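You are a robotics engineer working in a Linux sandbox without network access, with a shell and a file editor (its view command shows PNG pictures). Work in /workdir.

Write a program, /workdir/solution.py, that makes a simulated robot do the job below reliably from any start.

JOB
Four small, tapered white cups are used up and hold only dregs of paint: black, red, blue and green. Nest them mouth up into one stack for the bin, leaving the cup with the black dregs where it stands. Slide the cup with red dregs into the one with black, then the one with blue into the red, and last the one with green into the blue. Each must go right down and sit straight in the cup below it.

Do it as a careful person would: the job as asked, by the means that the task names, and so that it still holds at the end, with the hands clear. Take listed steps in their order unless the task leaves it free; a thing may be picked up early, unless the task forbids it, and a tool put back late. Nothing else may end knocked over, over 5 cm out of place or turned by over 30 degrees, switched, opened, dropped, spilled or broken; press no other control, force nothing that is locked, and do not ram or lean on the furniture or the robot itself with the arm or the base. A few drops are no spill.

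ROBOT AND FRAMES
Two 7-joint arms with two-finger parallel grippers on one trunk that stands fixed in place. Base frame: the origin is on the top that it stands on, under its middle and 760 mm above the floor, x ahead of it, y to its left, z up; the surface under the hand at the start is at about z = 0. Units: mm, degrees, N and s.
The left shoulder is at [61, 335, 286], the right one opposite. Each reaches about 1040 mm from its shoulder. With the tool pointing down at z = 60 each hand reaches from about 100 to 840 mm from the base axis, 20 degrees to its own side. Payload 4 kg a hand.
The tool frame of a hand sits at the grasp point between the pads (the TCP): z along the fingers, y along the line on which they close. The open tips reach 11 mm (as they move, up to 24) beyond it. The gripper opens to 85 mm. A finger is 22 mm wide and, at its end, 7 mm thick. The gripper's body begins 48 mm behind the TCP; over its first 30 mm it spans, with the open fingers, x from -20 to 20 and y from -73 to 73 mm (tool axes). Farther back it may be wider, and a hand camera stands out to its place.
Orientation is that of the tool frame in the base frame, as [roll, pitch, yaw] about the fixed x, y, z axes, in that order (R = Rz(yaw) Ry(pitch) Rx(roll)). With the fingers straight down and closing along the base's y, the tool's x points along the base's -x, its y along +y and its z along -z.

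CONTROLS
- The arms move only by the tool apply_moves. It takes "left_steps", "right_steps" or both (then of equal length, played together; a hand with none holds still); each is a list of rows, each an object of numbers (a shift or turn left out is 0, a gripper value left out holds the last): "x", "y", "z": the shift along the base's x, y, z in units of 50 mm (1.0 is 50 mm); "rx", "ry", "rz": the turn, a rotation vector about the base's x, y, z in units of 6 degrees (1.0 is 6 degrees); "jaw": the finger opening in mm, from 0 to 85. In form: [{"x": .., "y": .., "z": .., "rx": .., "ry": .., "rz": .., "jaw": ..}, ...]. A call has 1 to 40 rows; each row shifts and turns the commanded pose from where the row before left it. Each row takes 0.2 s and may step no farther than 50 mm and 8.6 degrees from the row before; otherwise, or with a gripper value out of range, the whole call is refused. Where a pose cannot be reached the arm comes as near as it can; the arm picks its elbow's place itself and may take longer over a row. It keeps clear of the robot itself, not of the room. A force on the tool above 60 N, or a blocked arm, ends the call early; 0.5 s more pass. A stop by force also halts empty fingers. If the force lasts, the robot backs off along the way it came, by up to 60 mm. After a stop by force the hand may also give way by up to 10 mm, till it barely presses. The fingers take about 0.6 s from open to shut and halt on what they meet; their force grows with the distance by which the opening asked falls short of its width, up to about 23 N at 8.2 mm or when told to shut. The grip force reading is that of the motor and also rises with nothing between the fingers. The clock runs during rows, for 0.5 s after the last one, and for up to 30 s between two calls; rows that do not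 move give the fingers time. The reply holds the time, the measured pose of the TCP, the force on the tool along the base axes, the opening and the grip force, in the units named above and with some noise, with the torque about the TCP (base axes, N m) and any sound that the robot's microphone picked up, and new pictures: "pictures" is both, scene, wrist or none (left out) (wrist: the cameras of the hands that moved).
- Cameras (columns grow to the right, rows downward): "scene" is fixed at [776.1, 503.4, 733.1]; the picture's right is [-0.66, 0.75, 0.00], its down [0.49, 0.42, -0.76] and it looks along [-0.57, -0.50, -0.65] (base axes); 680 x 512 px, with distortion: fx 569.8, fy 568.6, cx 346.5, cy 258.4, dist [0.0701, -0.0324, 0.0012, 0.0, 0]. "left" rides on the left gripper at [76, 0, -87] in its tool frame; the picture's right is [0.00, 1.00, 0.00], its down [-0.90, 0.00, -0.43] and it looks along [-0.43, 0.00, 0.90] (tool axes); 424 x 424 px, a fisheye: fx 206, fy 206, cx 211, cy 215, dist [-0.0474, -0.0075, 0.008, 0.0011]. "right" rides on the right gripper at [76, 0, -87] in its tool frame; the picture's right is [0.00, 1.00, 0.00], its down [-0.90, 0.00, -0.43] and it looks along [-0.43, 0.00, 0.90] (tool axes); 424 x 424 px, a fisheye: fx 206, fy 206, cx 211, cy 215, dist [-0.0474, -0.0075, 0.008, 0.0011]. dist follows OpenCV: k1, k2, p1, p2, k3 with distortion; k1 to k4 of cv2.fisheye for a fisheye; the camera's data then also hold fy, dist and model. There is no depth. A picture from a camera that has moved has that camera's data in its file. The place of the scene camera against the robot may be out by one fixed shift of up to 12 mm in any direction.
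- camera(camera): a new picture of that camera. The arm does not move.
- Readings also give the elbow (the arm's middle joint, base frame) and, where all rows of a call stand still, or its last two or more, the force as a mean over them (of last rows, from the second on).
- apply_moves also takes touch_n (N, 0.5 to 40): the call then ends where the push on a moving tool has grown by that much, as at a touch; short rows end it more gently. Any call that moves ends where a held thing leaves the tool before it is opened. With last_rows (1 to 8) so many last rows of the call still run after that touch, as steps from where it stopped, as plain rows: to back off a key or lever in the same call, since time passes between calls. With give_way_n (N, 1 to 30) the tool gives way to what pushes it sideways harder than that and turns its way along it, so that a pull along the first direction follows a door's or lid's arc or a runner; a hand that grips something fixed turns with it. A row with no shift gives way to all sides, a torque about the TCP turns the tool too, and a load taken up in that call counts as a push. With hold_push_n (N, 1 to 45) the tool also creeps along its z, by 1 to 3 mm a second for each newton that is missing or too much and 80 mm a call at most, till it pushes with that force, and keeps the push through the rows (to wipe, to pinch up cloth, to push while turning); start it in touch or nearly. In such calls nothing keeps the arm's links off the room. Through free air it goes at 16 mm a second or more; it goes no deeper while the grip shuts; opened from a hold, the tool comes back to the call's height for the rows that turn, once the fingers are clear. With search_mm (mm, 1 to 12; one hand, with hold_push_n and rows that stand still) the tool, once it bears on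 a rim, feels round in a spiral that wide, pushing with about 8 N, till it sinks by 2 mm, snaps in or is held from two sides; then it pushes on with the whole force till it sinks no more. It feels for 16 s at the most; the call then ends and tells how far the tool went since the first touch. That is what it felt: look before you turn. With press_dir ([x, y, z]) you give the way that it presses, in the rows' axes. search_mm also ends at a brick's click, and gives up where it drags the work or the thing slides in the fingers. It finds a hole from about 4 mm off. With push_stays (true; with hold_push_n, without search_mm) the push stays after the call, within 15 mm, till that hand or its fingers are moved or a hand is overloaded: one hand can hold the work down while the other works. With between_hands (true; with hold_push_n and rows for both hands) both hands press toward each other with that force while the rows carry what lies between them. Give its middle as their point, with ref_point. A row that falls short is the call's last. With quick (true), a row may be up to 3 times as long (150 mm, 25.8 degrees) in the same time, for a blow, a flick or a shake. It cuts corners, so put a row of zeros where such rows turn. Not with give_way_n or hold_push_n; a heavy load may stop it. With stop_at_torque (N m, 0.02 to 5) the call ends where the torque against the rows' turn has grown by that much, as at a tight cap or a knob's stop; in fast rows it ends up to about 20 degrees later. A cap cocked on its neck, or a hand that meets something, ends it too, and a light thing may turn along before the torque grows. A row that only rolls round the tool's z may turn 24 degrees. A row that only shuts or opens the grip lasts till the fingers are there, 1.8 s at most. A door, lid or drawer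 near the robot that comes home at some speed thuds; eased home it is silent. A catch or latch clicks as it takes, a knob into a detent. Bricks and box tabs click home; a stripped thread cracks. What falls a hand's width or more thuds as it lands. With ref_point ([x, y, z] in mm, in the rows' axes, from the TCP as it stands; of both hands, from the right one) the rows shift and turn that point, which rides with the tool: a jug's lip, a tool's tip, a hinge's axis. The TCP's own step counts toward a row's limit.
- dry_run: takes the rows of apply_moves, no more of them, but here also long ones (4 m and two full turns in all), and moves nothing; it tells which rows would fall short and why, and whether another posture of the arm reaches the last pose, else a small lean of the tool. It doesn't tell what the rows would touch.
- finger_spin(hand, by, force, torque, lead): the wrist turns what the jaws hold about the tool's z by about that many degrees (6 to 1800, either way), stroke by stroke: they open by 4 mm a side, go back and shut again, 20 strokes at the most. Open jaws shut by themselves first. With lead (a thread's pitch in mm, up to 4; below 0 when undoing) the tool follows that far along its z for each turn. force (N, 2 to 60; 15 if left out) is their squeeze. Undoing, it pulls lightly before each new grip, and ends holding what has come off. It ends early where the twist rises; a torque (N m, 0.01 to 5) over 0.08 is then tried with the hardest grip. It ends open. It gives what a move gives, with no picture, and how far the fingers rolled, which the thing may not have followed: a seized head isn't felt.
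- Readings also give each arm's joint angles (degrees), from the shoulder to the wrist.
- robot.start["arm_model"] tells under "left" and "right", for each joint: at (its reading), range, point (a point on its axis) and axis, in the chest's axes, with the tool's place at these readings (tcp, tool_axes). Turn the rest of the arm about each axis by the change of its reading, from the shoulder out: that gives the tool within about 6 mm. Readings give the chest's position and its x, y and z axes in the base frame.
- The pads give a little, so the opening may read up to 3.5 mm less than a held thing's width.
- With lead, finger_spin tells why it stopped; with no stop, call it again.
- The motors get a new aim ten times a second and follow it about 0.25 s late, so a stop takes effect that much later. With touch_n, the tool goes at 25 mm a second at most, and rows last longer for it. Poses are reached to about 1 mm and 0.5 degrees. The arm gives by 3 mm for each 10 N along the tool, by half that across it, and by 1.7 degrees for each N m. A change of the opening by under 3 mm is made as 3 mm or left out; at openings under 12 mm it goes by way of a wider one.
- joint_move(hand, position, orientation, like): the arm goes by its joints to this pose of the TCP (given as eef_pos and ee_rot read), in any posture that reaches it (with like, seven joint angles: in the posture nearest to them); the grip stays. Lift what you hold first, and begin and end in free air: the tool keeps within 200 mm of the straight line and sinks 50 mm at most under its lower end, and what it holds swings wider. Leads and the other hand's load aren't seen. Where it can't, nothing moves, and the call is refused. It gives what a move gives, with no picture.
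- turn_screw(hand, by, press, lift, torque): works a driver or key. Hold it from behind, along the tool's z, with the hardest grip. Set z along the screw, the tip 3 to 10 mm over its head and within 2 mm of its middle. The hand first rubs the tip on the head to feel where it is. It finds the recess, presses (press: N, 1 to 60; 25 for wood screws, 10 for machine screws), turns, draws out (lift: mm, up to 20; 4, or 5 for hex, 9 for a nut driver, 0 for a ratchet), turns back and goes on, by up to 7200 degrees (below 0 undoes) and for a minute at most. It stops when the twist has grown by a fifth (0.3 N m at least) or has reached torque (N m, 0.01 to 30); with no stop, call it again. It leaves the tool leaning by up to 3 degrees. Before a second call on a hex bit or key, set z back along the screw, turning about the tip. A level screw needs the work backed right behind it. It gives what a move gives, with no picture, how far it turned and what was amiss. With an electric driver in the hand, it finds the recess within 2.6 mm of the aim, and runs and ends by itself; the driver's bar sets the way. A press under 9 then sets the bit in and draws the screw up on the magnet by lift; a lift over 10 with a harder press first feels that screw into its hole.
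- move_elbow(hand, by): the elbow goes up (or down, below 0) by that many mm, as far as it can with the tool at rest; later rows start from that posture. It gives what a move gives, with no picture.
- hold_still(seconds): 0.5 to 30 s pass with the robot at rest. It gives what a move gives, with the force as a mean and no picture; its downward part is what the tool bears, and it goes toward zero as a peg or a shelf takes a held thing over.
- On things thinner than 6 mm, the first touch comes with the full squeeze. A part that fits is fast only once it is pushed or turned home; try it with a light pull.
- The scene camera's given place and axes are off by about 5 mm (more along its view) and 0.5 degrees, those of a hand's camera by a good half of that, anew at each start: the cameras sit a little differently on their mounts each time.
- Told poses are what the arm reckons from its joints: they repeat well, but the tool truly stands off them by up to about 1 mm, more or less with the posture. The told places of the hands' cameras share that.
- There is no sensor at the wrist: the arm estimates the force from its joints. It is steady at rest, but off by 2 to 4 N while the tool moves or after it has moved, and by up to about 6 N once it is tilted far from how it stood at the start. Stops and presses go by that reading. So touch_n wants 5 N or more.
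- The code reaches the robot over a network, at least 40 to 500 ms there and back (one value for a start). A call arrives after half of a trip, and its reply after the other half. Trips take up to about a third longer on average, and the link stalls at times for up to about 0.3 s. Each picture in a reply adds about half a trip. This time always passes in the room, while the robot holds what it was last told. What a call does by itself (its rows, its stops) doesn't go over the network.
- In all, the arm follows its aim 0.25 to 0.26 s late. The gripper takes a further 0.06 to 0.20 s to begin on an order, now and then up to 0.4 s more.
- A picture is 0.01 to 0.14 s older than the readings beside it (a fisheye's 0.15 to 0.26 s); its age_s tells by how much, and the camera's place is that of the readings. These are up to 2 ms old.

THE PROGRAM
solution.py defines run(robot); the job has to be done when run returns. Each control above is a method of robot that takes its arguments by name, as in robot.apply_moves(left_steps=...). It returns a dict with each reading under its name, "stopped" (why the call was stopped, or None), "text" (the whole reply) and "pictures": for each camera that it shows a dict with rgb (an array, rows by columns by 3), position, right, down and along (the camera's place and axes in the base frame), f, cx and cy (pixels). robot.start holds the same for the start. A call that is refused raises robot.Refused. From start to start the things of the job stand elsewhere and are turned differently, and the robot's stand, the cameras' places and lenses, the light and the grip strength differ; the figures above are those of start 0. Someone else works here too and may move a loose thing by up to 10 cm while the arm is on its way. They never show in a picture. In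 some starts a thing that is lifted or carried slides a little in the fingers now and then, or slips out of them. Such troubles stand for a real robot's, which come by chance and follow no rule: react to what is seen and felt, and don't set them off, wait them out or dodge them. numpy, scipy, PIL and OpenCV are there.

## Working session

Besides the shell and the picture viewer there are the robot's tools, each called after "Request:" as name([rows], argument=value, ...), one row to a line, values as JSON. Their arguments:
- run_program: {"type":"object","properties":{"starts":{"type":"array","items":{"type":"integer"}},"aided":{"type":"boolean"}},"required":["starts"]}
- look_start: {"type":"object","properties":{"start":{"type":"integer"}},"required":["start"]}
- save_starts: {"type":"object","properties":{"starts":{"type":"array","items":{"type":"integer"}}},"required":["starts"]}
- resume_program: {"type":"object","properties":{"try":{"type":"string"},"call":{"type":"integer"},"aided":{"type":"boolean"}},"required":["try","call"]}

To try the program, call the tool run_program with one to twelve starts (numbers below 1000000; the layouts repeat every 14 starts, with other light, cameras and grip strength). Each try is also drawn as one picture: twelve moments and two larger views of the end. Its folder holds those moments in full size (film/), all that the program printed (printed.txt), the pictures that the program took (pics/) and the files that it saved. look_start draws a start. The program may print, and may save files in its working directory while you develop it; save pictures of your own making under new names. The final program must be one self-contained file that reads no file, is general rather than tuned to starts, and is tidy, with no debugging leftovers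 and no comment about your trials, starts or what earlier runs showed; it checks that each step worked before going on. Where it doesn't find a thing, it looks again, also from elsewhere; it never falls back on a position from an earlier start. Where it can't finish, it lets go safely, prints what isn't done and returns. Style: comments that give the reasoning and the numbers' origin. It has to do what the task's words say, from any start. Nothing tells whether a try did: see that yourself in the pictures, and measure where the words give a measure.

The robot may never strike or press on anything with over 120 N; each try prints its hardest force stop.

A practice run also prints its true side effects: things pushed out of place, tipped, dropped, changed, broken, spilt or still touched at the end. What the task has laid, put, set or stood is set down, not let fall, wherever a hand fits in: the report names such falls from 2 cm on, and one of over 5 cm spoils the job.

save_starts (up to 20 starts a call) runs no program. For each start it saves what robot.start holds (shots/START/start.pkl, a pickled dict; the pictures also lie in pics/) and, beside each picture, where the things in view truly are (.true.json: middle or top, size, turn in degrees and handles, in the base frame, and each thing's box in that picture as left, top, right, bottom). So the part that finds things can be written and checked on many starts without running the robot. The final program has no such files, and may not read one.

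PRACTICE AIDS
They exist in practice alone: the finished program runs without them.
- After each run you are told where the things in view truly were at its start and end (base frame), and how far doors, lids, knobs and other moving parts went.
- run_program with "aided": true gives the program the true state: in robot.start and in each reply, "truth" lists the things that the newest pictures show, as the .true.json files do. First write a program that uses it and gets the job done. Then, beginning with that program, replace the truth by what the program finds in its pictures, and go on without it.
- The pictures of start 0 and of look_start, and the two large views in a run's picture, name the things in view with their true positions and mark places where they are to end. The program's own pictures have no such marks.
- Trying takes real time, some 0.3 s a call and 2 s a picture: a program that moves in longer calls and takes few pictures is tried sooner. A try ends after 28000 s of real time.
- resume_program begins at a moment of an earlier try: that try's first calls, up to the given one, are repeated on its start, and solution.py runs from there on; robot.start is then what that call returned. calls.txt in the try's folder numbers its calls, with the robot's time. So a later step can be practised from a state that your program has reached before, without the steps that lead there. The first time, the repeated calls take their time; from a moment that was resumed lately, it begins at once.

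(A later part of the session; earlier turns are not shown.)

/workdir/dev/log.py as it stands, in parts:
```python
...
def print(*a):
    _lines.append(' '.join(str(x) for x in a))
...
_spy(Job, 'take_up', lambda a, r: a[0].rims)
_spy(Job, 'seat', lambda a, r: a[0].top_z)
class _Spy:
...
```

Request:
run_program(starts=[8,10,6,7], aided=true)

```text
start 8: the program ran to its end; ended at 98 s after 78 calls; force stops 0; side effects: none; picture: runs/011_start8/film.png
truly, at the start (base frame, mm): small cup middle [229.0, -104.0, 29.0], turned 82.0 degrees; black paint cup middle [186.0, -2.0, 29.0], turned 175.0 degrees; small cup middle [193.0, 153.0, 29.0], turned -42.0 degrees; small cup middle [99.0, 22.0, 29.0], turned -3.0 degrees; nozzle cap middle [597.0, -249.0, 154.0], turned -90.0 degrees; gold stirring stick middle [460.0, -28.0, 92.0], turned -145.0 degrees; gold paint flip lid middle [473.0, -340.0, 98.0], turned to -0.0 degrees (shut 0.0, open 150.0); flip-top cap middle [473.0, -340.0, 88.0], turned -168.0 degrees; gold paint cup middle [474.0, -18.0, 69.0], turned -90.0 degrees; screw cap middle [433.0, -414.0, 133.0], turned -162.0 degrees; hair dryer switch middle [388.0, 333.0, 25.0], slid to -0.0 (shut 0.0, open 20.0); squeeze bottle middle [597.0, -249.0, 69.0], turned -90.0 degrees; white paint cup middle [590.0, 430.0, 59.0], turned -90.0 degrees; hair dryer middle [359.0, 357.0, 24.0], turned -50.0 degrees; metallic gold paint bottle middle [473.0, -340.0, 46.0], turned -168.0 degrees; canvas middle [500.0, 0.0, 31.0], turned -90.0 degrees
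truly, at the end (base frame, mm): small cup middle [190.0, -2.0, 55.0], turned 93.0 degrees; black paint cup middle [190.0, -2.0, 29.0], turned 173.0 degrees; small cup middle [190.0, -2.0, 82.0], turned -47.0 degrees; small cup middle [190.0, -2.0, 109.0], turned -4.0 degrees; hair dryer middle [359.0, 357.0, 24.0], turned -50.0 degrees; hair dryer switch middle [388.0, 333.0, 25.0], slid to -0.0 (shut 0.0, open 20.0); white paint cup middle [590.0, 430.0, 59.0], turned -90.0 degrees; gold stirring stick middle [460.0, -28.0, 92.0], turned -145.0 degrees; gold paint cup middle [474.0, -18.0, 69.0], turned -90.0 degrees; spray bottle trigger middle [688.0, 645.0, 225.0], turned to -0.0 degrees (shut 0.0, open 20.0); sponge middle [555.0, 585.0, 16.0]; canvas middle [500.0, 0.0, 31.0], turned -90.0 degrees; paper towel middle [285.0, 603.0, 1.0], its own corners [[208.0, 650.0, 0.0], [208.0, 650.0, 1.0], [346.0, 669.0, 1.0], [346.0, 669.0, 0.0]], 54% lying open; hair dryer cord middle [699.0, 329.0, 17.0]
truly, parts that move: gold paint flip lid turns from 0 (shut) to 150 (open) degrees: -0 at the start, -0 to -0 on the way, -0 at the end; hair dryer switch slides from 0 (shut) to 20 (open) mm: -0 at the start, -0 to -0 on the way, -0 at the end; spray bottle trigger turns from 0 (shut) to 20 (open) degrees: -0 at the start, -0 to -0 on the way, -0 at the end

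start 10: the program ran to its end; ended at 43 s after 24 calls; force stops 0; side effects: cup is still touched; picture: runs/011_start10/film.png
truly, at the start (base frame, mm): small cup middle [222.0, -233.0, 29.0], turned -39.0 degrees; black paint cup middle [207.0, -23.0, 29.0], turned 107.0 degrees; small cup middle [188.0, 111.0, 29.0], turned -91.0 degrees; small cup middle [130.0, 20.0, 29.0], turned -90.0 degrees; screw cap middle [433.0, -464.0, 133.0], turned -162.0 degrees; gold paint flip lid middle [473.0, -390.0, 98.0], turned to -0.0 degrees (shut 0.0, open 150.0); flip-top cap middle [473.0, -390.0, 88.0], turned -168.0 degrees; nozzle cap middle [597.0, -299.0, 154.0], turned -90.0 degrees; gold stirring stick middle [460.0, -77.0, 92.0], turned -145.0 degrees; gold paint cup middle [474.0, -68.0, 69.0], turned -90.0 degrees; metallic gold paint bottle middle [473.0, -390.0, 46.0], turned -168.0 degrees; silicone oil bottle middle [433.0, -464.0, 70.0], turned -162.0 degrees; hair dryer switch middle [387.0, 283.0, 25.0], slid to -0.0 (shut 0.0, open 20.0); canvas middle [500.0, -50.0, 31.0], turned -90.0 degrees; squeeze bottle middle [597.0, -298.0, 69.0], turned -90.0 degrees; hair dryer middle [359.0, 307.0, 24.0], turned -50.0 degrees
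truly, at the end (base frame, mm): small cup middle [207.0, -23.0, 55.0], turned -2.0 degrees; black paint cup middle [208.0, -23.0, 29.0], turned 107.0 degrees; small cup middle [188.0, 111.0, 29.0], turned -91.0 degrees; small cup middle [130.0, 20.0, 29.0], turned -90.0 degrees; riser block middle [377.0, 73.0, 12.0], turned -94.0 degrees; riser block middle [377.0, -174.0, 12.0], turned -91.0 degrees; gold stirring stick middle [460.0, -77.0, 92.0], turned -145.0 degrees; gold paint cup middle [474.0, -68.0, 69.0], turned -90.0 degrees; canvas middle [500.0, -50.0, 31.0], turned -90.0 degrees; hair dryer middle [359.0, 307.0, 24.0], turned -50.0 degrees; white paint cup middle [590.0, 380.0, 59.0], turned -90.0 degrees; hair dryer switch middle [387.0, 283.0, 25.0], slid to -0.0 (shut 0.0, open 20.0); spray bottle trigger middle [687.0, 596.0, 225.0], turned to -0.0 degrees (shut 0.0, open 20.0); absorbent pad middle [556.0, -49.0, 1.0], its own corners [[279.0, 224.0, 1.0], [273.0, -315.0, 1.0], [833.0, -321.0, 1.0], [839.0, 218.0, 1.0]], 100% lying open; sponge middle [555.0, 535.0, 16.0]; paper towel middle [285.0, 553.0, 1.0], its own corners [[207.0, 600.0, 0.0], [207.0, 600.0, 1.0], [346.0, 619.0, 1.0], [346.0, 619.0, 0.0]], 54% lying open
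truly, parts that move: gold paint flip lid turns from 0 (shut) to 150 (open) degrees: -0 at the start, -0 to -0 on the way, -0 at the end; hair dryer switch slides from 0 (shut) to 20 (open) mm: -0 at the start, -0 to -0 on the way, -0 at the end; spray bottle trigger turns from 0 (shut) to 20 (open) degrees: -0 at the start, -0 to -0 on the way, -0 at the end

start 6: the program ran to its end; ended at 52 s after 38 calls; force stops 0; side effects: cup is still touched; picture: runs/011_start6/film.png
truly, at the start (base frame, mm): small cup middle [230.0, -80.0, 29.0], turned -90.0 degrees; black paint cup middle [206.0, 76.0, 29.0], turned 141.0 degrees; small cup middle [235.0, 201.0, 29.0], turned 171.0 degrees; small cup middle [130.0, 120.0, 29.0], turned -90.0 degrees; gold stirring stick middle [460.0, 22.0, 92.0], turned -145.0 degrees; hair dryer middle [359.0, 407.0, 24.0], turned -50.0 degrees; gold paint cup middle [474.0, 32.0, 69.0], turned -90.0 degrees; white paint cup middle [590.0, 480.0, 59.0], turned -90.0 degrees; canvas middle [500.0, 50.0, 31.0], turned -90.0 degrees; nozzle cap middle [597.0, -199.0, 154.0], turned -90.0 degrees; gold paint flip lid middle [473.0, -290.0, 98.0], turned to -0.0 degrees (shut 0.0, open 150.0); flip-top cap middle [473.0, -290.0, 88.0], turned -168.0 degrees; absorbent pad middle [556.0, 51.0, 1.0], its own corners [[279.0, 324.0, 1.0], [273.0, -215.0, 1.0], [833.0, -221.0, 1.0], [839.0, 318.0, 1.0]], 100% lying open; squeeze bottle middle [597.0, -199.0, 69.0], turned -90.0 degrees; hair dryer cord middle [699.0, 379.0, 17.0]; screw cap middle [433.0, -364.0, 133.0], turned -162.0 degrees
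truly, at the end (base frame, mm): small cup middle [207.0, 76.0, 55.0], turned -89.0 degrees; black paint cup middle [207.0, 76.0, 29.0], turned 141.0 degrees; small cup middle [235.0, 200.0, 133.0], turned 174.0 degrees; small cup middle [130.0, 120.0, 29.0], turned -90.0 degrees; hair dryer switch middle [388.0, 383.0, 25.0], slid to -0.0 (shut 0.0, open 20.0); hair dryer middle [359.0, 407.0, 24.0], turned -50.0 degrees; gold stirring stick middle [460.0, 22.0, 92.0], turned -145.0 degrees; gold paint cup middle [474.0, 32.0, 69.0], turned -90.0 degrees; white paint cup middle [590.0, 480.0, 59.0], turned -90.0 degrees; canvas middle [500.0, 50.0, 31.0], turned -90.0 degrees; absorbent pad middle [556.0, 51.0, 1.0], its own corners [[279.0, 324.0, 1.0], [273.0, -215.0, 1.0], [833.0, -221.0, 1.0], [839.0, 318.0, 1.0]], 100% lying open; sponge middle [555.0, 635.0, 16.0]; hair dryer cord middle [699.0, 379.0, 17.0]; paper towel middle [285.0, 653.0, 1.0], its own corners [[208.0, 700.0, 0.0], [208.0, 700.0, 1.0], [346.0, 719.0, 1.0], [346.0, 719.0, 0.0]], 54% lying open
truly, parts that move: gold paint flip lid turns from 0 (shut) to 150 (open) degrees: -0 at the start, -0 to -0 on the way, -0 at the end; spray bottle trigger turns from 0 (shut) to 20 (open) degrees: -0 at the start, -0 to -0 on the way, -0 at the end; hair dryer switch slides from 0 (shut) to 20 (open) mm: -0 at the start, -0 to -0 on the way, -0 at the end

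start 7: the program ran to its end; ended at 54 s after 38 calls; force stops 0; side effects: cup is still touched; picture: runs/011_start7/film.png
truly, at the start (base frame, mm): small cup middle [224.0, -98.0, 29.0], turned 36.0 degrees; black paint cup middle [220.0, 50.0, 29.0], turned -90.0 degrees; small cup middle [186.0, 189.0, 29.0], turned -139.0 degrees; small cup middle [115.0, 74.0, 29.0], turned -93.0 degrees; gold stirring stick middle [460.0, 23.0, 92.0], turned -145.0 degrees; hair dryer middle [359.0, 407.0, 24.0], turned -50.0 degrees; gold paint cup middle [474.0, 32.0, 69.0], turned -90.0 degrees; riser block middle [377.0, -74.0, 12.0], turned -91.0 degrees; white paint cup middle [590.0, 480.0, 59.0], turned -90.0 degrees; nozzle cap middle [597.0, -199.0, 154.0], turned -90.0 degrees; riser block middle [377.0, 173.0, 12.0], turned -94.0 degrees; canvas middle [500.0, 50.0, 31.0], turned -90.0 degrees; gold paint flip lid middle [473.0, -290.0, 98.0], turned to -0.0 degrees (shut 0.0, open 150.0); flip-top cap middle [473.0, -290.0, 88.0], turned -168.0 degrees; screw cap middle [433.0, -364.0, 133.0], turned -162.0 degrees; squeeze bottle middle [597.0, -198.0, 69.0], turned -90.0 degrees
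truly, at the end (base frame, mm): small cup middle [220.0, 50.0, 55.0], turned 34.0 degrees; black paint cup middle [220.0, 50.0, 29.0], turned -91.0 degrees; small cup middle [186.0, 187.0, 134.0], turned -139.0 degrees; small cup middle [115.0, 74.0, 29.0], turned -93.0 degrees; riser block middle [377.0, 173.0, 12.0], turned -94.0 degrees; hair dryer middle [359.0, 407.0, 24.0], turned -50.0 degrees; hair dryer switch middle [387.0, 383.0, 25.0], slid to -0.0 (shut 0.0, open 20.0); gold stirring stick middle [460.0, 23.0, 92.0], turned -145.0 degrees; gold paint cup middle [474.0, 32.0, 69.0], turned -90.0 degrees; white paint cup middle [590.0, 480.0, 59.0], turned -90.0 degrees; riser block middle [377.0, -74.0, 12.0], turned -91.0 degrees; canvas middle [500.0, 50.0, 31.0], turned -90.0 degrees; spray bottle trigger middle [687.0, 696.0, 225.0], turned to -0.0 degrees (shut 0.0, open 20.0); sponge middle [555.0, 635.0, 16.0]; absorbent pad middle [556.0, 51.0, 1.0], its own corners [[279.0, 324.0, 1.0], [273.0, -215.0, 1.0], [833.0, -221.0, 1.0], [839.0, 318.0, 1.0]], 100% lying open; hair dryer cord middle [699.0, 379.0, 17.0]
truly, parts that move: gold paint flip lid turns from 0 (shut) to 150 (open) degrees: -0 at the start, -0 to -0 on the way, -0 at the end; spray bottle trigger turns from 0 (shut) to 20 (open) degrees: -0 at the start, -0 to -0 on the way, -0 at the end; hair dryer switch slides from 0 (shut) to 20 (open) mm: -0 at the start, -0 to -0 on the way, -0 at the end
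```

```bash
cd /workdir; for s in 10 6 7; do echo == $s; grep -v ' pic ' runs/011_start$s/log.txt | tail -22; done; echo == 8; grep -v ' pic ' runs/011_start8/log.txt
```

```text
== 10
    job.seat()
    ~~~~~~~~^^
  File "solution.py", line 595, in g
    r = f(*a, **k)
  File "solution.py", line 520, in seat
    hold.check()
    ~~~~~~~~~~^^
  File "solution.py", line 595, in g
    r = f(*a, **k)
  File "solution.py", line 376, in check
    view = self.arm.look()
  File "solution.py", line 347, in look
    return View(self.robot.camera(camera=self.side)["pictures"][self.side], self.mount)
                ~~~~~~~~~~~~~~~~~^^^^^^^^^^^^^^^^^^
  File "solution.py", line 626, in camera
    r = s._r.camera(camera=camera); s.n += 1; s._note(r)
                                              ~~~~~~~^^^
  File "solution.py", line 620, in _note
    _lines.append('      #%d t%.1f T %s' % (s.k, r['t'], ' '.join('.' if same and x == s.prev[i] else '%d,%d,%d/%d' % (*x[0], x[1]) for i, x in enumerate(c))))
                                                 ~^^^^^
KeyError: 't'

== 6
    ~~~~^^^^^^^^^^^^^
  File "solution.py", line 559, in run
    job.carry()
    ~~~~~~~~~^^
  File "solution.py", line 504, in carry
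    hold.check()
    ~~~~~~~~~~^^
  File "solution.py", line 595, in g
    r = f(*a, **k)
  File "solution.py", line 376, in check
    view = self.arm.look()
  File "solution.py", line 347, in look
    return View(self.robot.camera(camera=self.side)["pictures"][self.side], self.mount)
                ~~~~~~~~~~~~~~~~~^^^^^^^^^^^^^^^^^^
  File "solution.py", line 626, in camera
    r = s._r.camera(camera=camera); s.n += 1; s._note(r)
                                              ~~~~~~~^^^
  File "solution.py", line 620, in _note
    _lines.append('      #%d t%.1f T %s' % (s.k, r['t'], ' '.join('.' if same and x == s.prev[i] else '%d,%d,%d/%d' % (*x[0], x[1]) for i, x in enumerate(c))))
                                                 ~^^^^^
KeyError: 't'

== 7
    ~~~~^^^^^^^^^^^^^
  File "solution.py", line 559, in run
    job.carry()
    ~~~~~~~~~^^
  File "solution.py", line 504, in carry
    hold.check()
    ~~~~~~~~~~^^
  File "solution.py", line 595, in g
    r = f(*a, **k)
  File "solution.py", line 376, in check
    view = self.arm.look()
  File "solution.py", line 347, in look
    return View(self.robot.camera(camera=self.side)["pictures"][self.side], self.mount)
                ~~~~~~~~~~~~~~~~~^^^^^^^^^^^^^^^^^^
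  File "solution.py", line 626, in camera
    r = s._r.camera(camera=camera); s.n += 1; s._note(r)
                                              ~~~~~~~^^^
  File "solution.py", line 620, in _note
    _lines.append('      #%d t%.1f T %s' % (s.k, r['t'], ' '.join('.' if same and x == s.prev[i] else '%d,%d,%d/%d' % (*x[0], x[1]) for i, x in enumerate(c))))
                                                 ~^^^^^
KeyError: 't'

== 8
      #1 t2.2 T 229,-104,29/0 186,-2,29/0 193,153,29/0 99,22,29/0
take_up.calibrate [ 0.3  1.1  1.7  0.  -0.1 -0. ]
run.take_up {black [187.2  -2.7  57. ] blue [195.3 150.5  57. ] red [ 229.3 -104.5   57. ] green [101.8  22.   57. ]}
pinch.plan (red (right -1 -10.00))
pinch.fit_rim ([ 229.5 -103.7   57. ] 28.00 0.64)
      #14 t24.5 T 231,-104,29/0 . . .
__init__.calibrate [-0.1  2.3 -0.3 -0.  -0.1 -0.2]
      #16 t26.3 T 231,-104,108/1 . . .
carry.check {slide 0.10 miss 0.07 share 0.51 rim [ 230.  -103.6  136.6] F (-0.50 0.70 2.40) op 6.00}
      #18 t28.4 T 188,-3,108/1 . . .
seat.check {slide 0.78 miss 0.39 share 0.51 rim [187.2  -2.9 135.6] F (0.60 1.30 1.00) op 6.00}
seat.fit_rim ([186.7  -1.8  57. ] 27.37 0.44)
      #20 t29.6 T 188,-2,108/1 . . .
      #21 t33.6 T 188,-2,55/0 188,-2,29/0 . .
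      #21 STOP row 16 (right hand): the force on the tool changed by as much as was 
seat.check {slide 0.21 miss 0.09 share 0.50 rim [187.3  -1.6  83.3] F (-0.90 -1.90 1.40) op 6.00}
      #23 t35.1 T 188,-1,55/0 188,-1,29/0 . .
      #24 t36.3 T 188,-2,55/0 188,-2,29/0 . .
run.seat 82.93
inspect.fit_rim ([189.6  -2.1  82.9] 27.32 1.00)
inspect.dregs_lean 0.29
pinch.plan (blue (right 1 0.00))
pinch.fit_rim ([192.9 153.3  57. ] 27.83 0.78)
pinch.fit_rim ([193.2 152.7  57. ] 27.67 0.72)
      #37 t50.6 T . . 194,153,30/0 .
__init__.calibrate [ 0.1  2.7  0.3 -0.1 -0.1 -0.1]
      #39 t52.9 T . . 194,153,134/0 .
carry.check {slide 1.09 miss 0.01 share 0.56 rim [193.3 152.8 160.5] F (-0.90 0.20 -0.30) op 6.00}
      #41 t55.4 T . . 190,-2,134/0 .
seat.check {slide 0.37 miss 0.82 share 0.50 rim [189.6  -2.4 161.1] F (-0.30 -0.20 1.00) op 6.00}
seat.fit_rim ([189.2  -2.1  82.9] 27.24 0.44)
      #44 t60.2 T 190,-2,55/1 190,-2,29/1 190,-2,82/0 .
      #44 STOP row 15 (right hand): the force on the tool changed by as much as was 
seat.check {slide 0.24 miss 0.69 share 0.51 rim [189.3  -2.1 109.4] F (-0.70 -2.10 0.70) op 6.00}
      #46 t61.9 T 190,-1,55/0 190,-2,29/0 190,-1,82/0 .
      #47 t63.0 T 190,-2,55/0 . 190,-2,82/0 .
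run.seat 108.89
inspect.fit_rim ([191.6  -2.8 108.9] 27.49 1.00)
inspect.dregs_lean 0.14
pinch.plan (green (right 1 0.00))
pinch.fit_rim ([99.  23.3 57. ] 27.69 0.64)
pinch.fit_rim ([99.8 21.8 57. ] 27.05 0.56)
      #60 t76.6 T . . . 100,21,29/0
__init__.calibrate [ 0.3  2.7  0.7 -0.2 -0.1 -0.1]
      #62 t77.8 T . . . 99,22,35/1
      #63 t79.0 T . . . 113,22,35/1
      #64 t81.2 T . . . 112,22,160/1
carry.check {slide 2.53 miss 0.98 share 0.42 rim [112.9  22.2 185. ] F (1.00 -1.20 0.70) op 6.00}
      #66 t83.1 T . . . 191,-3,159/1
seat.check {slide -0.50 miss 0.23 share 0.50 rim [191.8  -3.  187.5] F (-3.10 2.70 -0.20) op 6.00}
seat.fit_rim ([190.9  -2.1 108.9] 27.32 0.36)
      #68 t84.3 T . . . 190,-2,159/1
      #69 t88.0 T 190,-2,55/1 . 190,-1,82/1 191,-1,109/0
      #69 STOP row 16 (right hand): the force on the tool changed by as much as was 
seat.check {slide -0.13 miss 0.04 share 0.47 rim [191.1  -1.3 136.7] F (-0.50 1.80 0.60) op 6.00}
      #71 t89.6 T 190,-1,55/0 . 190,-1,82/0 191,-1,108/0
      #72 t90.8 T . . . 190,-1,108/0
      #73 t92.1 T 190,-2,55/0 . 190,-2,82/0 190,-2,109/0
run.seat 135.76
inspect.fit_rim ([191.2  -2.8 135.8] 27.26 0.99)
inspect.dregs_lean 0.31
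```

```bash
cd /workdir && sed -i "s/(s.k, r\['t'\], /(s.k, r.get('t', 0), /" dev/log.py && sed -i "s/_spy(Job, 'seat', lambda a, r: a\[0\].top_z)/_spy(Job, 'seat', lambda a, r: a[0].top_z)\n_spy(Arm, 'move', lambda a, r: (a[0].measured()[0], a[0].reading('force')), ('seat', 'press'))/" dev/log.py && cat dev/vision.py dev/ctl.py dev/log.py > solution.py && cat > dev/sum.py <<'E'
import sys,glob,re
for run in sorted(sum([glob.glob(f'runs/{a}*') for a in sys.argv[1:]],[]),key=lambda r:(r[:8],int(r.split('start')[1]))):
    try: L=open(run+'/log.txt').read().split('\n')
    except Exception: print(run,'no log'); continue
    sl=[float(l.split()[2]) for l in L if '.check {' in l]
    ev=[l.strip()[:110] for l in L if 'TROUBLE' in l or 'EXC' in l or 'SOUND' in l or 'left the tool' in l or 'Not done' in l or 'again' in l]
    tops=[l.split()[1] for l in L if re.match(r'\w+\.seat ',l)]
    lean=[l.split()[1] for l in L if 'dregs_lean' in l]
    plans=[l.split(' ',1)[1] for l in L if '.plan ' in l]
    print(run[5:],'maxslide',max(sl or [0]),'tops',*tops,'lean',*lean,''.join(plans).replace('.00','').replace('right','R').replace('left','L'))
    for e in ev: print('     ',e)
E
```

```text
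(no output)
```

Request:
run_program(starts=[10,6,7,9,12,13,14,15], aided=true)

```text
start 10: the program ran to its end; ended at 113 s after 76 calls; force stops 0; side effects: none; picture: runs/012_start10/film.png
truly, at the start (base frame, mm): small cup middle [222.0, -233.0, 29.0], turned -39.0 degrees; black paint cup middle [207.0, -23.0, 29.0], turned 107.0 degrees; small cup middle [188.0, 111.0, 29.0], turned -91.0 degrees; small cup middle [130.0, 20.0, 29.0], turned -90.0 degrees; screw cap middle [433.0, -464.0, 133.0], turned -162.0 degrees; gold paint flip lid middle [473.0, -390.0, 98.0], turned to -0.0 degrees (shut 0.0, open 150.0); flip-top cap middle [473.0, -390.0, 88.0], turned -168.0 degrees; nozzle cap middle [597.0, -299.0, 154.0], turned -90.0 degrees; gold stirring stick middle [460.0, -77.0, 92.0], turned -145.0 degrees; gold paint cup middle [474.0, -68.0, 69.0], turned -90.0 degrees; metallic gold paint bottle middle [473.0, -390.0, 46.0], turned -168.0 degrees; silicone oil bottle middle [433.0, -464.0, 70.0], turned -162.0 degrees; hair dryer switch middle [387.0, 283.0, 25.0], slid to -0.0 (shut 0.0, open 20.0); canvas middle [500.0, -50.0, 31.0], turned -90.0 degrees; squeeze bottle middle [597.0, -298.0, 69.0], turned -90.0 degrees; hair dryer middle [359.0, 307.0, 24.0], turned -50.0 degrees
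truly, at the end (base frame, mm): small cup middle [209.0, -25.0, 55.0], turned -1.0 degrees; black paint cup middle [209.0, -25.0, 29.0], turned 107.0 degrees; small cup middle [209.0, -25.0, 82.0], turned -93.0 degrees; small cup middle [209.0, -25.0, 108.0], turned -88.0 degrees; hair dryer middle [359.0, 307.0, 24.0], turned -50.0 degrees; gold stirring stick middle [460.0, -77.0, 92.0], turned -145.0 degrees; white paint cup middle [590.0, 380.0, 59.0], turned -90.0 degrees; hair dryer switch middle [387.0, 283.0, 25.0], slid to -0.0 (shut 0.0, open 20.0); gold paint cup middle [474.0, -68.0, 69.0], turned -90.0 degrees; spray bottle trigger middle [687.0, 596.0, 225.0], turned to -0.0 degrees (shut 0.0, open 20.0); sponge middle [555.0, 535.0, 16.0]; canvas middle [500.0, -50.0, 31.0], turned -90.0 degrees; paper towel middle [285.0, 553.0, 1.0], its own corners [[207.0, 600.0, 0.0], [207.0, 600.0, 1.0], [346.0, 619.0, 1.0], [346.0, 619.0, 0.0]], 54% lying open; spray bottle middle [700.0, 630.0, 135.0], turned 70.0 degrees; hair dryer cord middle [699.0, 279.0, 17.0]
truly, parts that move: gold paint flip lid turns from 0 (shut) to 150 (open) degrees: -0 at the start, -0 to -0 on the way, -0 at the end; hair dryer switch slides from 0 (shut) to 20 (open) mm: -0 at the start, -0 to -0 on the way, -0 at the end; spray bottle trigger turns from 0 (shut) to 20 (open) degrees: -0 at the start, -0 to -0 on the way, -0 at the end

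start 6: the program ran to its end; ended at 95 s after 74 calls; force stops 0; side effects: none; picture: runs/012_start6/film.png
truly, at the start (base frame, mm): small cup middle [230.0, -80.0, 29.0], turned -90.0 degrees; black paint cup middle [206.0, 76.0, 29.0], turned 141.0 degrees; small cup middle [235.0, 201.0, 29.0], turned 171.0 degrees; small cup middle [130.0, 120.0, 29.0], turned -90.0 degrees; gold stirring stick middle [460.0, 22.0, 92.0], turned -145.0 degrees; hair dryer middle [359.0, 407.0, 24.0], turned -50.0 degrees; gold paint cup middle [474.0, 32.0, 69.0], turned -90.0 degrees; white paint cup middle [590.0, 480.0, 59.0], turned -90.0 degrees; canvas middle [500.0, 50.0, 31.0], turned -90.0 degrees; nozzle cap middle [597.0, -199.0, 154.0], turned -90.0 degrees; gold paint flip lid middle [473.0, -290.0, 98.0], turned to -0.0 degrees (shut 0.0, open 150.0); flip-top cap middle [473.0, -290.0, 88.0], turned -168.0 degrees; absorbent pad middle [556.0, 51.0, 1.0], its own corners [[279.0, 324.0, 1.0], [273.0, -215.0, 1.0], [833.0, -221.0, 1.0], [839.0, 318.0, 1.0]], 100% lying open; squeeze bottle middle [597.0, -199.0, 69.0], turned -90.0 degrees; hair dryer cord middle [699.0, 379.0, 17.0]; screw cap middle [433.0, -364.0, 133.0], turned -162.0 degrees
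truly, at the end (base frame, mm): small cup middle [209.0, 78.0, 55.0], turned -90.0 degrees; black paint cup middle [209.0, 78.0, 29.0], turned 141.0 degrees; small cup middle [209.0, 78.0, 81.0], turned 172.0 degrees; small cup middle [209.0, 78.0, 108.0], turned -92.0 degrees; hair dryer middle [359.0, 407.0, 24.0], turned -50.0 degrees; hair dryer switch middle [388.0, 383.0, 25.0], slid to -0.0 (shut 0.0, open 20.0); gold stirring stick middle [460.0, 22.0, 92.0], turned -145.0 degrees; white paint cup middle [590.0, 480.0, 59.0], turned -90.0 degrees; gold paint cup middle [474.0, 32.0, 69.0], turned -90.0 degrees; canvas middle [500.0, 50.0, 31.0], turned -90.0 degrees; sponge middle [555.0, 635.0, 16.0]; hair dryer cord middle [699.0, 379.0, 17.0]; paper towel middle [285.0, 653.0, 1.0], its own corners [[208.0, 700.0, 0.0], [208.0, 700.0, 1.0], [346.0, 719.0, 1.0], [346.0, 719.0, 0.0]], 54% lying open; absorbent pad middle [556.0, 51.0, 1.0], its own corners [[279.0, 324.0, 1.0], [273.0, -215.0, 1.0], [833.0, -221.0, 1.0], [839.0, 318.0, 1.0]], 100% lying open
truly, parts that move: gold paint flip lid turns from 0 (shut) to 150 (open) degrees: -0 at the start, -0 to -0 on the way, -0 at the end; spray bottle trigger turns from 0 (shut) to 20 (open) degrees: -0 at the start, -0 to -0 on the way, -0 at the end; hair dryer switch slides from 0 (shut) to 20 (open) mm: -0 at the start, -0 to -0 on the way, -0 at the end

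start 7: the program ran to its end; ended at 98 s after 72 calls; force stops 0; side effects: none; picture: runs/012_start7/film.png
truly, at the start (base frame, mm): small cup middle [224.0, -98.0, 29.0], turned 36.0 degrees; black paint cup middle [220.0, 50.0, 29.0], turned -90.0 degrees; small cup middle [186.0, 189.0, 29.0], turned -139.0 degrees; small cup middle [115.0, 74.0, 29.0], turned -93.0 degrees; gold stirring stick middle [460.0, 23.0, 92.0], turned -145.0 degrees; hair dryer middle [359.0, 407.0, 24.0], turned -50.0 degrees; gold paint cup middle [474.0, 32.0, 69.0], turned -90.0 degrees; riser block middle [377.0, -74.0, 12.0], turned -91.0 degrees; white paint cup middle [590.0, 480.0, 59.0], turned -90.0 degrees; nozzle cap middle [597.0, -199.0, 154.0], turned -90.0 degrees; riser block middle [377.0, 173.0, 12.0], turned -94.0 degrees; canvas middle [500.0, 50.0, 31.0], turned -90.0 degrees; gold paint flip lid middle [473.0, -290.0, 98.0], turned to -0.0 degrees (shut 0.0, open 150.0); flip-top cap middle [473.0, -290.0, 88.0], turned -168.0 degrees; screw cap middle [433.0, -364.0, 133.0], turned -162.0 degrees; squeeze bottle middle [597.0, -198.0, 69.0], turned -90.0 degrees
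truly, at the end (base frame, mm): small cup middle [219.0, 49.0, 55.0], turned 34.0 degrees; black paint cup middle [219.0, 49.0, 29.0], turned -92.0 degrees; small cup middle [219.0, 49.0, 81.0], turned -141.0 degrees; small cup middle [219.0, 49.0, 107.0], turned -93.0 degrees; gold stirring stick middle [460.0, 23.0, 92.0], turned -145.0 degrees; hair dryer middle [359.0, 407.0, 24.0], turned -50.0 degrees; hair dryer switch middle [387.0, 383.0, 25.0], slid to -0.0 (shut 0.0, open 20.0); riser block middle [377.0, -74.0, 12.0], turned -91.0 degrees; riser block middle [377.0, 173.0, 12.0], turned -94.0 degrees; gold paint cup middle [474.0, 32.0, 69.0], turned -90.0 degrees; white paint cup middle [590.0, 480.0, 59.0], turned -90.0 degrees; canvas middle [500.0, 50.0, 31.0], turned -90.0 degrees; spray bottle trigger middle [687.0, 696.0, 225.0], turned to -0.0 degrees (shut 0.0, open 20.0); sponge middle [555.0, 635.0, 16.0]; hair dryer cord middle [699.0, 379.0, 17.0]; absorbent pad middle [556.0, 51.0, 1.0], its own corners [[279.0, 324.0, 1.0], [273.0, -215.0, 1.0], [833.0, -221.0, 1.0], [839.0, 318.0, 1.0]], 100% lying open
truly, parts that move: gold paint flip lid turns from 0 (shut) to 150 (open) degrees: -0 at the start, -0 to -0 on the way, -0 at the end; spray bottle trigger turns from 0 (shut) to 20 (open) degrees: -0 at the start, -0 to -0 on the way, -0 at the end; hair dryer switch slides from 0 (shut) to 20 (open) mm: -0 at the start, -0 to -0 on the way, -0 at the end

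start 9: the program ran to its end; ended at 106 s after 72 calls; force stops 0; side effects: none; picture: runs/012_start9/film.png
truly, at the start (base frame, mm): small cup middle [230.0, -130.0, 29.0], turned -90.0 degrees; black paint cup middle [233.0, 3.0, 29.0], turned -135.0 degrees; small cup middle [192.0, 145.0, 29.0], turned 117.0 degrees; small cup middle [134.0, 39.0, 29.0], turned 40.0 degrees; nozzle cap middle [597.0, -249.0, 154.0], turned -90.0 degrees; gold stirring stick middle [460.0, -28.0, 92.0], turned -145.0 degrees; gold paint cup middle [474.0, -18.0, 69.0], turned -90.0 degrees; gold paint flip lid middle [473.0, -340.0, 98.0], turned to -0.0 degrees (shut 0.0, open 150.0); flip-top cap middle [473.0, -340.0, 88.0], turned -168.0 degrees; riser block middle [377.0, -124.0, 12.0], turned -91.0 degrees; screw cap middle [433.0, -414.0, 133.0], turned -162.0 degrees; squeeze bottle middle [597.0, -249.0, 69.0], turned -90.0 degrees; hair dryer switch middle [388.0, 333.0, 25.0], slid to -0.0 (shut 0.0, open 20.0); canvas middle [500.0, 0.0, 31.0], turned -90.0 degrees; white paint cup middle [590.0, 430.0, 59.0], turned -90.0 degrees; metallic gold paint bottle middle [473.0, -340.0, 46.0], turned -168.0 degrees
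truly, at the end (base frame, mm): small cup middle [235.0, 3.0, 55.0], turned -91.0 degrees; black paint cup middle [235.0, 3.0, 29.0], turned -136.0 degrees; small cup middle [235.0, 3.0, 81.0], turned 121.0 degrees; small cup middle [235.0, 3.0, 107.0], turned 42.0 degrees; gold stirring stick middle [460.0, -28.0, 92.0], turned -145.0 degrees; hair dryer middle [359.0, 357.0, 24.0], turned -50.0 degrees; riser block middle [377.0, 123.0, 12.0], turned -94.0 degrees; gold paint cup middle [474.0, -18.0, 69.0], turned -90.0 degrees; hair dryer switch middle [388.0, 333.0, 25.0], slid to -0.0 (shut 0.0, open 20.0); white paint cup middle [590.0, 430.0, 59.0], turned -90.0 degrees; canvas middle [500.0, 0.0, 31.0], turned -90.0 degrees; spray bottle trigger middle [688.0, 645.0, 225.0], turned to -0.0 degrees (shut 0.0, open 20.0); sponge middle [555.0, 585.0, 16.0]; paper towel middle [285.0, 603.0, 1.0], its own corners [[208.0, 650.0, 0.0], [208.0, 650.0, 1.0], [346.0, 669.0, 1.0], [346.0, 669.0, 0.0]], 54% lying open; absorbent pad middle [556.0, 1.0, 1.0], its own corners [[279.0, 274.0, 1.0], [273.0, -265.0, 1.0], [833.0, -271.0, 1.0], [839.0, 268.0, 1.0]], 100% lying open; hair dryer cord middle [699.0, 329.0, 17.0]
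truly, parts that move: gold paint flip lid turns from 0 (shut) to 150 (open) degrees: -0 at the start, -0 to -0 on the way, -0 at the end; hair dryer switch slides from 0 (shut) to 20 (open) mm: -0 at the start, -0 to -0 on the way, -0 at the end; spray bottle trigger turns from 0 (shut) to 20 (open) degrees: -0 at the start, -0 to -0 on the way, -0 at the end

start 12: the program ran to its end; ended at 91 s after 72 calls; force stops 0; side effects: none; picture: runs/012_start12/film.png
truly, at the start (base frame, mm): small cup middle [239.0, -76.0, 29.0], turned -86.0 degrees; black paint cup middle [221.0, 40.0, 29.0], turned -103.0 degrees; small cup middle [220.0, 180.0, 29.0], turned -90.0 degrees; small cup middle [146.0, 107.0, 29.0], turned -172.0 degrees; gold stirring stick middle [460.0, 22.0, 92.0], turned -145.0 degrees; gold paint cup middle [474.0, 32.0, 69.0], turned -90.0 degrees; nozzle cap middle [597.0, -199.0, 154.0], turned -90.0 degrees; white paint cup middle [590.0, 480.0, 59.0], turned -90.0 degrees; riser block middle [377.0, -74.0, 12.0], turned -91.0 degrees; canvas middle [500.0, 50.0, 31.0], turned -90.0 degrees; hair dryer middle [359.0, 407.0, 24.0], turned -50.0 degrees; gold paint flip lid middle [473.0, -290.0, 98.0], turned to -0.0 degrees (shut 0.0, open 150.0); squeeze bottle middle [597.0, -199.0, 69.0], turned -90.0 degrees; flip-top cap middle [473.0, -290.0, 88.0], turned -168.0 degrees; hair dryer switch middle [388.0, 383.0, 25.0], slid to -0.0 (shut 0.0, open 20.0); absorbent pad middle [556.0, 51.0, 1.0], its own corners [[279.0, 324.0, 1.0], [273.0, -215.0, 1.0], [833.0, -221.0, 1.0], [839.0, 318.0, 1.0]], 100% lying open
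truly, at the end (base frame, mm): small cup middle [223.0, 38.0, 55.0], turned -78.0 degrees; black paint cup middle [223.0, 38.0, 29.0], turned -103.0 degrees; small cup middle [222.0, 38.0, 82.0], turned -93.0 degrees; small cup middle [222.0, 38.0, 108.0], turned -176.0 degrees; gold stirring stick middle [460.0, 22.0, 92.0], turned -145.0 degrees; hair dryer middle [359.0, 407.0, 24.0], turned -50.0 degrees; hair dryer switch middle [388.0, 383.0, 25.0], slid to -0.0 (shut 0.0, open 20.0); riser block middle [377.0, -74.0, 12.0], turned -91.0 degrees; gold paint cup middle [474.0, 32.0, 69.0], turned -90.0 degrees; riser block middle [377.0, 173.0, 12.0], turned -94.0 degrees; white paint cup middle [590.0, 480.0, 59.0], turned -90.0 degrees; canvas middle [500.0, 50.0, 31.0], turned -90.0 degrees; sponge middle [555.0, 635.0, 16.0]; hair dryer cord middle [699.0, 379.0, 17.0]; absorbent pad middle [556.0, 51.0, 1.0], its own corners [[279.0, 324.0, 1.0], [273.0, -215.0, 1.0], [833.0, -221.0, 1.0], [839.0, 318.0, 1.0]], 100% lying open; paper towel middle [285.0, 653.0, 1.0], its own corners [[208.0, 700.0, 0.0], [208.0, 700.0, 1.0], [346.0, 719.0, 1.0], [346.0, 719.0, 0.0]], 54% lying open
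truly, parts that move: gold paint flip lid turns from 0 (shut) to 150 (open) degrees: -0 at the start, -0 to -0 on the way, -0 at the end; hair dryer switch slides from 0 (shut) to 20 (open) mm: -0 at the start, -0 to -0 on the way, -0 at the end

start 13: the program ran to its end; ended at 106 s after 72 calls; force stops 0; side effects: none; picture: runs/012_start13/film.png
truly, at the start (base frame, mm): small cup middle [230.0, -130.0, 29.0], turned -90.0 degrees; black paint cup middle [176.0, -15.0, 29.0], turned 153.0 degrees; small cup middle [220.0, 130.0, 29.0], turned -90.0 degrees; small cup middle [143.0, 66.0, 29.0], turned -18.0 degrees; gold stirring stick middle [460.0, -28.0, 92.0], turned -145.0 degrees; nozzle cap middle [597.0, -249.0, 154.0], turned -90.0 degrees; gold paint cup middle [474.0, -18.0, 69.0], turned -90.0 degrees; gold paint flip lid middle [473.0, -340.0, 98.0], turned to -0.0 degrees (shut 0.0, open 150.0); flip-top cap middle [473.0, -340.0, 88.0], turned -168.0 degrees; riser block middle [377.0, -124.0, 12.0], turned -91.0 degrees; squeeze bottle middle [597.0, -249.0, 69.0], turned -90.0 degrees; riser block middle [377.0, 123.0, 12.0], turned -94.0 degrees; canvas middle [500.0, 0.0, 31.0], turned -90.0 degrees; screw cap middle [433.0, -414.0, 133.0], turned -162.0 degrees; metallic gold paint bottle middle [473.0, -340.0, 46.0], turned -168.0 degrees; hair dryer switch middle [388.0, 333.0, 25.0], slid to -0.0 (shut 0.0, open 20.0)
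truly, at the end (base frame, mm): small cup middle [177.0, -15.0, 56.0], turned -93.0 degrees; black paint cup middle [177.0, -15.0, 29.0], turned 153.0 degrees; small cup middle [177.0, -15.0, 82.0], turned -93.0 degrees; small cup middle [177.0, -15.0, 108.0], turned -20.0 degrees; hair dryer middle [359.0, 357.0, 24.0], turned -50.0 degrees; hair dryer switch middle [388.0, 333.0, 25.0], slid to -0.0 (shut 0.0, open 20.0); white paint cup middle [590.0, 430.0, 59.0], turned -90.0 degrees; gold stirring stick middle [460.0, -28.0, 92.0], turned -145.0 degrees; riser block middle [377.0, -124.0, 12.0], turned -91.0 degrees; riser block middle [377.0, 123.0, 12.0], turned -94.0 degrees; gold paint cup middle [474.0, -18.0, 69.0], turned -90.0 degrees; spray bottle trigger middle [688.0, 645.0, 225.0], turned to -0.0 degrees (shut 0.0, open 20.0); sponge middle [555.0, 585.0, 16.0]; canvas middle [500.0, 0.0, 31.0], turned -90.0 degrees; paper towel middle [285.0, 603.0, 1.0], its own corners [[208.0, 650.0, 0.0], [208.0, 650.0, 1.0], [346.0, 669.0, 1.0], [346.0, 669.0, 0.0]], 54% lying open; hair dryer cord middle [699.0, 329.0, 17.0]
truly, parts that move: gold paint flip lid turns from 0 (shut) to 150 (open) degrees: -0 at the start, -0 to -0 on the way, -0 at the end; hair dryer switch slides from 0 (shut) to 20 (open) mm: -0 at the start, -0 to -0 on the way, -0 at the end; spray bottle trigger turns from 0 (shut) to 20 (open) degrees: -0 at the start, -0 to -0 on the way, -0 at the end

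start 14: the program ran to its end; ended at 93 s after 74 calls; force stops 0; side effects: none; picture: runs/012_start14/film.png
truly, at the start (base frame, mm): small cup middle [230.0, -80.0, 29.0], turned -90.0 degrees; black paint cup middle [202.0, 78.0, 29.0], turned 3.0 degrees; small cup middle [220.0, 180.0, 29.0], turned -90.0 degrees; small cup middle [130.0, 120.0, 29.0], turned -90.0 degrees; gold stirring stick middle [460.0, 22.0, 92.0], turned -145.0 degrees; nozzle cap middle [597.0, -199.0, 154.0], turned -90.0 degrees; gold paint cup middle [474.0, 32.0, 69.0], turned -90.0 degrees; white paint cup middle [590.0, 480.0, 59.0], turned -90.0 degrees; hair dryer middle [359.0, 407.0, 24.0], turned -50.0 degrees; hair dryer switch middle [388.0, 383.0, 25.0], slid to -0.0 (shut 0.0, open 20.0); gold paint flip lid middle [473.0, -290.0, 98.0], turned to -0.0 degrees (shut 0.0, open 150.0); flip-top cap middle [473.0, -290.0, 88.0], turned -168.0 degrees; canvas middle [500.0, 50.0, 31.0], turned -90.0 degrees; squeeze bottle middle [597.0, -199.0, 69.0], turned -90.0 degrees; screw cap middle [433.0, -364.0, 133.0], turned -162.0 degrees; metallic gold paint bottle middle [473.0, -290.0, 46.0], turned -168.0 degrees
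truly, at the end (base frame, mm): small cup middle [204.0, 80.0, 55.0], turned -96.0 degrees; black paint cup middle [204.0, 80.0, 29.0], turned 3.0 degrees; small cup middle [204.0, 80.0, 81.0], turned -89.0 degrees; small cup middle [204.0, 80.0, 107.0], turned -92.0 degrees; hair dryer middle [359.0, 407.0, 24.0], turned -50.0 degrees; hair dryer switch middle [388.0, 383.0, 25.0], slid to -0.0 (shut 0.0, open 20.0); gold stirring stick middle [460.0, 22.0, 92.0], turned -145.0 degrees; riser block middle [377.0, 173.0, 12.0], turned -94.0 degrees; white paint cup middle [590.0, 480.0, 59.0], turned -90.0 degrees; gold paint cup middle [474.0, 32.0, 69.0], turned -90.0 degrees; canvas middle [500.0, 50.0, 31.0], turned -90.0 degrees; sponge middle [555.0, 635.0, 16.0]; hair dryer cord middle [699.0, 379.0, 17.0]; paper towel middle [285.0, 653.0, 1.0], its own corners [[208.0, 700.0, 0.0], [208.0, 700.0, 1.0], [346.0, 719.0, 1.0], [346.0, 719.0, 0.0]], 54% lying open; riser block middle [624.0, 173.0, 12.0], turned -85.0 degrees
truly, parts that move: hair dryer switch slides from 0 (shut) to 20 (open) mm: -0 at the start, -0 to -0 on the way, -0 at the end; gold paint flip lid turns from 0 (shut) to 150 (open) degrees: -0 at the start, -0 to -0 on the way, -0 at the end

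start 15: the program ran to its end; ended at 100 s after 72 calls; force stops 0; side effects: none; picture: runs/012_start15/film.png
truly, at the start (base frame, mm): small cup middle [216.0, -122.0, 29.0], turned 38.0 degrees; black paint cup middle [166.0, -3.0, 29.0], turned 172.0 degrees; small cup middle [200.0, 176.0, 29.0], turned 91.0 degrees; small cup middle [103.0, 78.0, 29.0], turned -157.0 degrees; gold stirring stick middle [460.0, -28.0, 92.0], turned -145.0 degrees; gold paint cup middle [474.0, -18.0, 69.0], turned -90.0 degrees; nozzle cap middle [597.0, -249.0, 154.0], turned -90.0 degrees; canvas middle [500.0, 0.0, 31.0], turned -90.0 degrees; riser block middle [377.0, -124.0, 12.0], turned -91.0 degrees; gold paint flip lid middle [473.0, -340.0, 98.0], turned to -0.0 degrees (shut 0.0, open 150.0); squeeze bottle middle [597.0, -249.0, 69.0], turned -90.0 degrees; flip-top cap middle [473.0, -340.0, 88.0], turned -168.0 degrees; absorbent pad middle [556.0, 1.0, 1.0], its own corners [[279.0, 274.0, 1.0], [273.0, -265.0, 1.0], [833.0, -271.0, 1.0], [839.0, 268.0, 1.0]], 100% lying open; hair dryer switch middle [388.0, 333.0, 25.0], slid to -0.0 (shut 0.0, open 20.0); screw cap middle [433.0, -414.0, 133.0], turned -162.0 degrees; metallic gold paint bottle middle [473.0, -340.0, 46.0], turned -168.0 degrees
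truly, at the end (base frame, mm): small cup middle [166.0, -4.0, 55.0], turned 38.0 degrees; black paint cup middle [166.0, -4.0, 29.0], turned 172.0 degrees; small cup middle [166.0, -4.0, 81.0], turned 90.0 degrees; small cup middle [167.0, -4.0, 107.0], turned -155.0 degrees; hair dryer middle [359.0, 357.0, 24.0], turned -50.0 degrees; hair dryer switch middle [388.0, 333.0, 25.0], slid to -0.0 (shut 0.0, open 20.0); white paint cup middle [590.0, 430.0, 59.0], turned -90.0 degrees; gold stirring stick middle [460.0, -28.0, 92.0], turned -145.0 degrees; riser block middle [377.0, -124.0, 12.0], turned -91.0 degrees; riser block middle [377.0, 123.0, 12.0], turned -94.0 degrees; gold paint cup middle [474.0, -18.0, 69.0], turned -90.0 degrees; sponge middle [555.0, 585.0, 16.0]; paper towel middle [285.0, 603.0, 1.0], its own corners [[208.0, 650.0, 0.0], [208.0, 650.0, 1.0], [346.0, 669.0, 1.0], [346.0, 669.0, 0.0]], 54% lying open; canvas middle [500.0, 0.0, 31.0], turned -90.0 degrees; hair dryer cord middle [699.0, 329.0, 17.0]
truly, parts that move: gold paint flip lid turns from 0 (shut) to 150 (open) degrees: -0 at the start, -0 to -0 on the way, -0 at the end; hair dryer switch slides from 0 (shut) to 20 (open) mm: -0 at the start, -0 to -0 on the way, -0 at the end
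```

```bash
cd /workdir && python3 dev/sum.py 012
```

```text
012_start6 maxslide 1.75 tops 81.59 109.57 134.10 lean 0.35 0.19 0.37 (red (R 1 0))(blue (R -1 0))(green (R -1 0))
012_start7 maxslide 3.3 tops 83.49 109.62 135.79 lean 0.05 0.37 0.40 (red (R -1 0))(blue (R 1 0))(green (R -1 0))
012_start9 maxslide 1.69 tops 83.86 108.42 134.53 lean 0.25 0.48 0.58 (red (R -1 0))(blue (R 1 0))(green (R -1 0))
012_start10 maxslide 7.87 tops 83.26 108.69 136.90 lean 0.27 0.31 0.22 (red (R -1 -40))(blue (R 1 0))(green (R -1 0))
012_start12 maxslide 2.01 tops 81.73 108.24 133.79 lean 0.77 1.29 0.35 (red (R 1 0))(blue (R 1 0))(green (R -1 0))
012_start13 maxslide 2.03 tops 82.96 108.97 134.99 lean 0.14 0.38 0.40 (red (R -1 0))(blue (R 1 0))(green (R -1 0))
012_start14 maxslide 2.05 tops 82.34 109.36 133.90 lean 0.47 0.40 0.53 (red (R 1 0))(blue (R -1 0))(green (R -1 0))
012_start15 maxslide 2.21 tops 82.93 107.22 134.72 lean 0.33 0.25 0.50 (red (R -1 0))(blue (R 1 0))(green (R -1 0))
```

```bash
cd /workdir && grep -v ' pic ' runs/012_start10/log.txt | sed -n 1,32p; grep -h 'seat.move' runs/012_start{6,7}/log.txt
```

```text
      #1 t3.1 T 222,-233,29/0 207,-23,29/0 188,111,29/0 130,20,29/0
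take_up.calibrate [-3.8 -0.9 -0.3 -0.   0.1  0.1]
run.take_up {black [206.2 -24.   57. ] blue [187.8 109.9  57. ] green [129.6  19.4  57. ] red [ 221.9 -236.6   57. ]}
pinch.plan (red (right -1 -40.00))
pinch.fit_rim ([ 220.3 -232.2   57. ] 28.37 0.74)
pinch.fit_rim ([ 220.7 -231.7   57. ] 28.33 0.69)
      #16 t31.8 T 221,-233,30/1 . . .
      #17 t0.0 T 221,-233,29/1 . . .
__init__.calibrate [-3.  -1.7  1.   0.   0.2  0.3]
      #18 t34.0 T 221,-232,108/1 . . .
carry.check {slide 0.47 miss 0.23 share 0.57 rim [ 220.7 -231.6  136. ] F (-0.30 -0.20 -1.60) op 6.00}
      #20 t37.6 T 207,-23,108/1 . . .
seat.check {slide 0.16 miss 1.47 share 0.49 rim [206.2 -23.3 135.8] F (-0.10 0.40 0.60) op 6.00}
seat.fit_rim ([207.3 -23.6  57. ] 27.43 0.46)
      #22 t39.1 T 208,-24,108/1 . . .
      #23 t43.1 T 208,-24,55/1 208,-24,29/1 . .
      #23 STOP row 16 (right hand): the force on the tool changed by as much as was 
seat.move ([207.2   0.2  91. ] (-1.00 -1.10 1.40))
seat.check {slide -0.93 miss 0.58 share 0.56 rim [207.3 -23.9  84.1] F (-1.00 -1.10 1.40) op 6.00}
      #25 t45.1 T 208,-23,55/1 209,-24,29/1 . .
seat.move ([207.4   0.8  90.2] (-0.60 -1.00 10.30))
      #26 t46.4 T 208,-24,55/1 . . .
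seat.move ([207.1   0.2  90.9] (-0.10 -1.10 3.60))
      #27 t47.8 T 209,-24,55/0 209,-24,29/0 . .
run.seat 83.26
inspect.fit_rim ([208.8 -25.1  83.3] 26.98 1.00)
inspect.dregs_lean 0.27
pinch.plan (blue (right 1 0.00))
pinch.fit_rim ([187.7 110.5  57. ] 27.34 0.75)
      #37 t61.3 T . . 189,111,30/0 .
__init__.calibrate [-2.9 -1.8  1.4  0.   0.2  0.2]
      #39 t64.0 T . . 189,111,134/1 .
seat.move ([207.7  52.2  91.7] (-0.40 0.20 0.50))
seat.move ([208.1  52.9  91.1] (-0.70 -0.70 8.30))
seat.move ([208.1  52.1  91.4] (-0.20 1.60 2.00))
seat.move ([207.3 101.5 116.8] (0.30 0.40 0.80))
seat.move ([207.6 101.8 116.4] (-0.30 0.50 7.80))
seat.move ([207.5 101.7 116.6] (0.60 0.60 2.10))
seat.move ([209.4 101.7 143.2] (-0.90 -0.70 1.30))
seat.move ([209.7 102.5 142.8] (-1.10 -1.10 7.40))
seat.move ([210.  102.  142.7] (-1.20 -1.00 2.80))
seat.move ([219.6  72.9  91.4] (0.60 1.30 1.30))
seat.move ([219.8  74.2  91.1] (0.10 0.30 8.80))
seat.move ([219.8  74.   91.3] (0.40 1.00 3.40))
seat.move ([219.8  25.5 118.2] (0.40 1.50 0.70))
seat.move ([220.1  25.5 117.3] (0.30 0.00 9.00))
seat.move ([219.8  25.1 117.5] (0.80 1.80 3.30))
seat.move ([219.5  74.3 145.8] (-0.70 1.90 0.50))
seat.move ([219.5  74.8 145.5] (-0.50 1.70 7.20))
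seat.move ([219.2  74.1 145.8] (-0.10 2.00 2.30))
```

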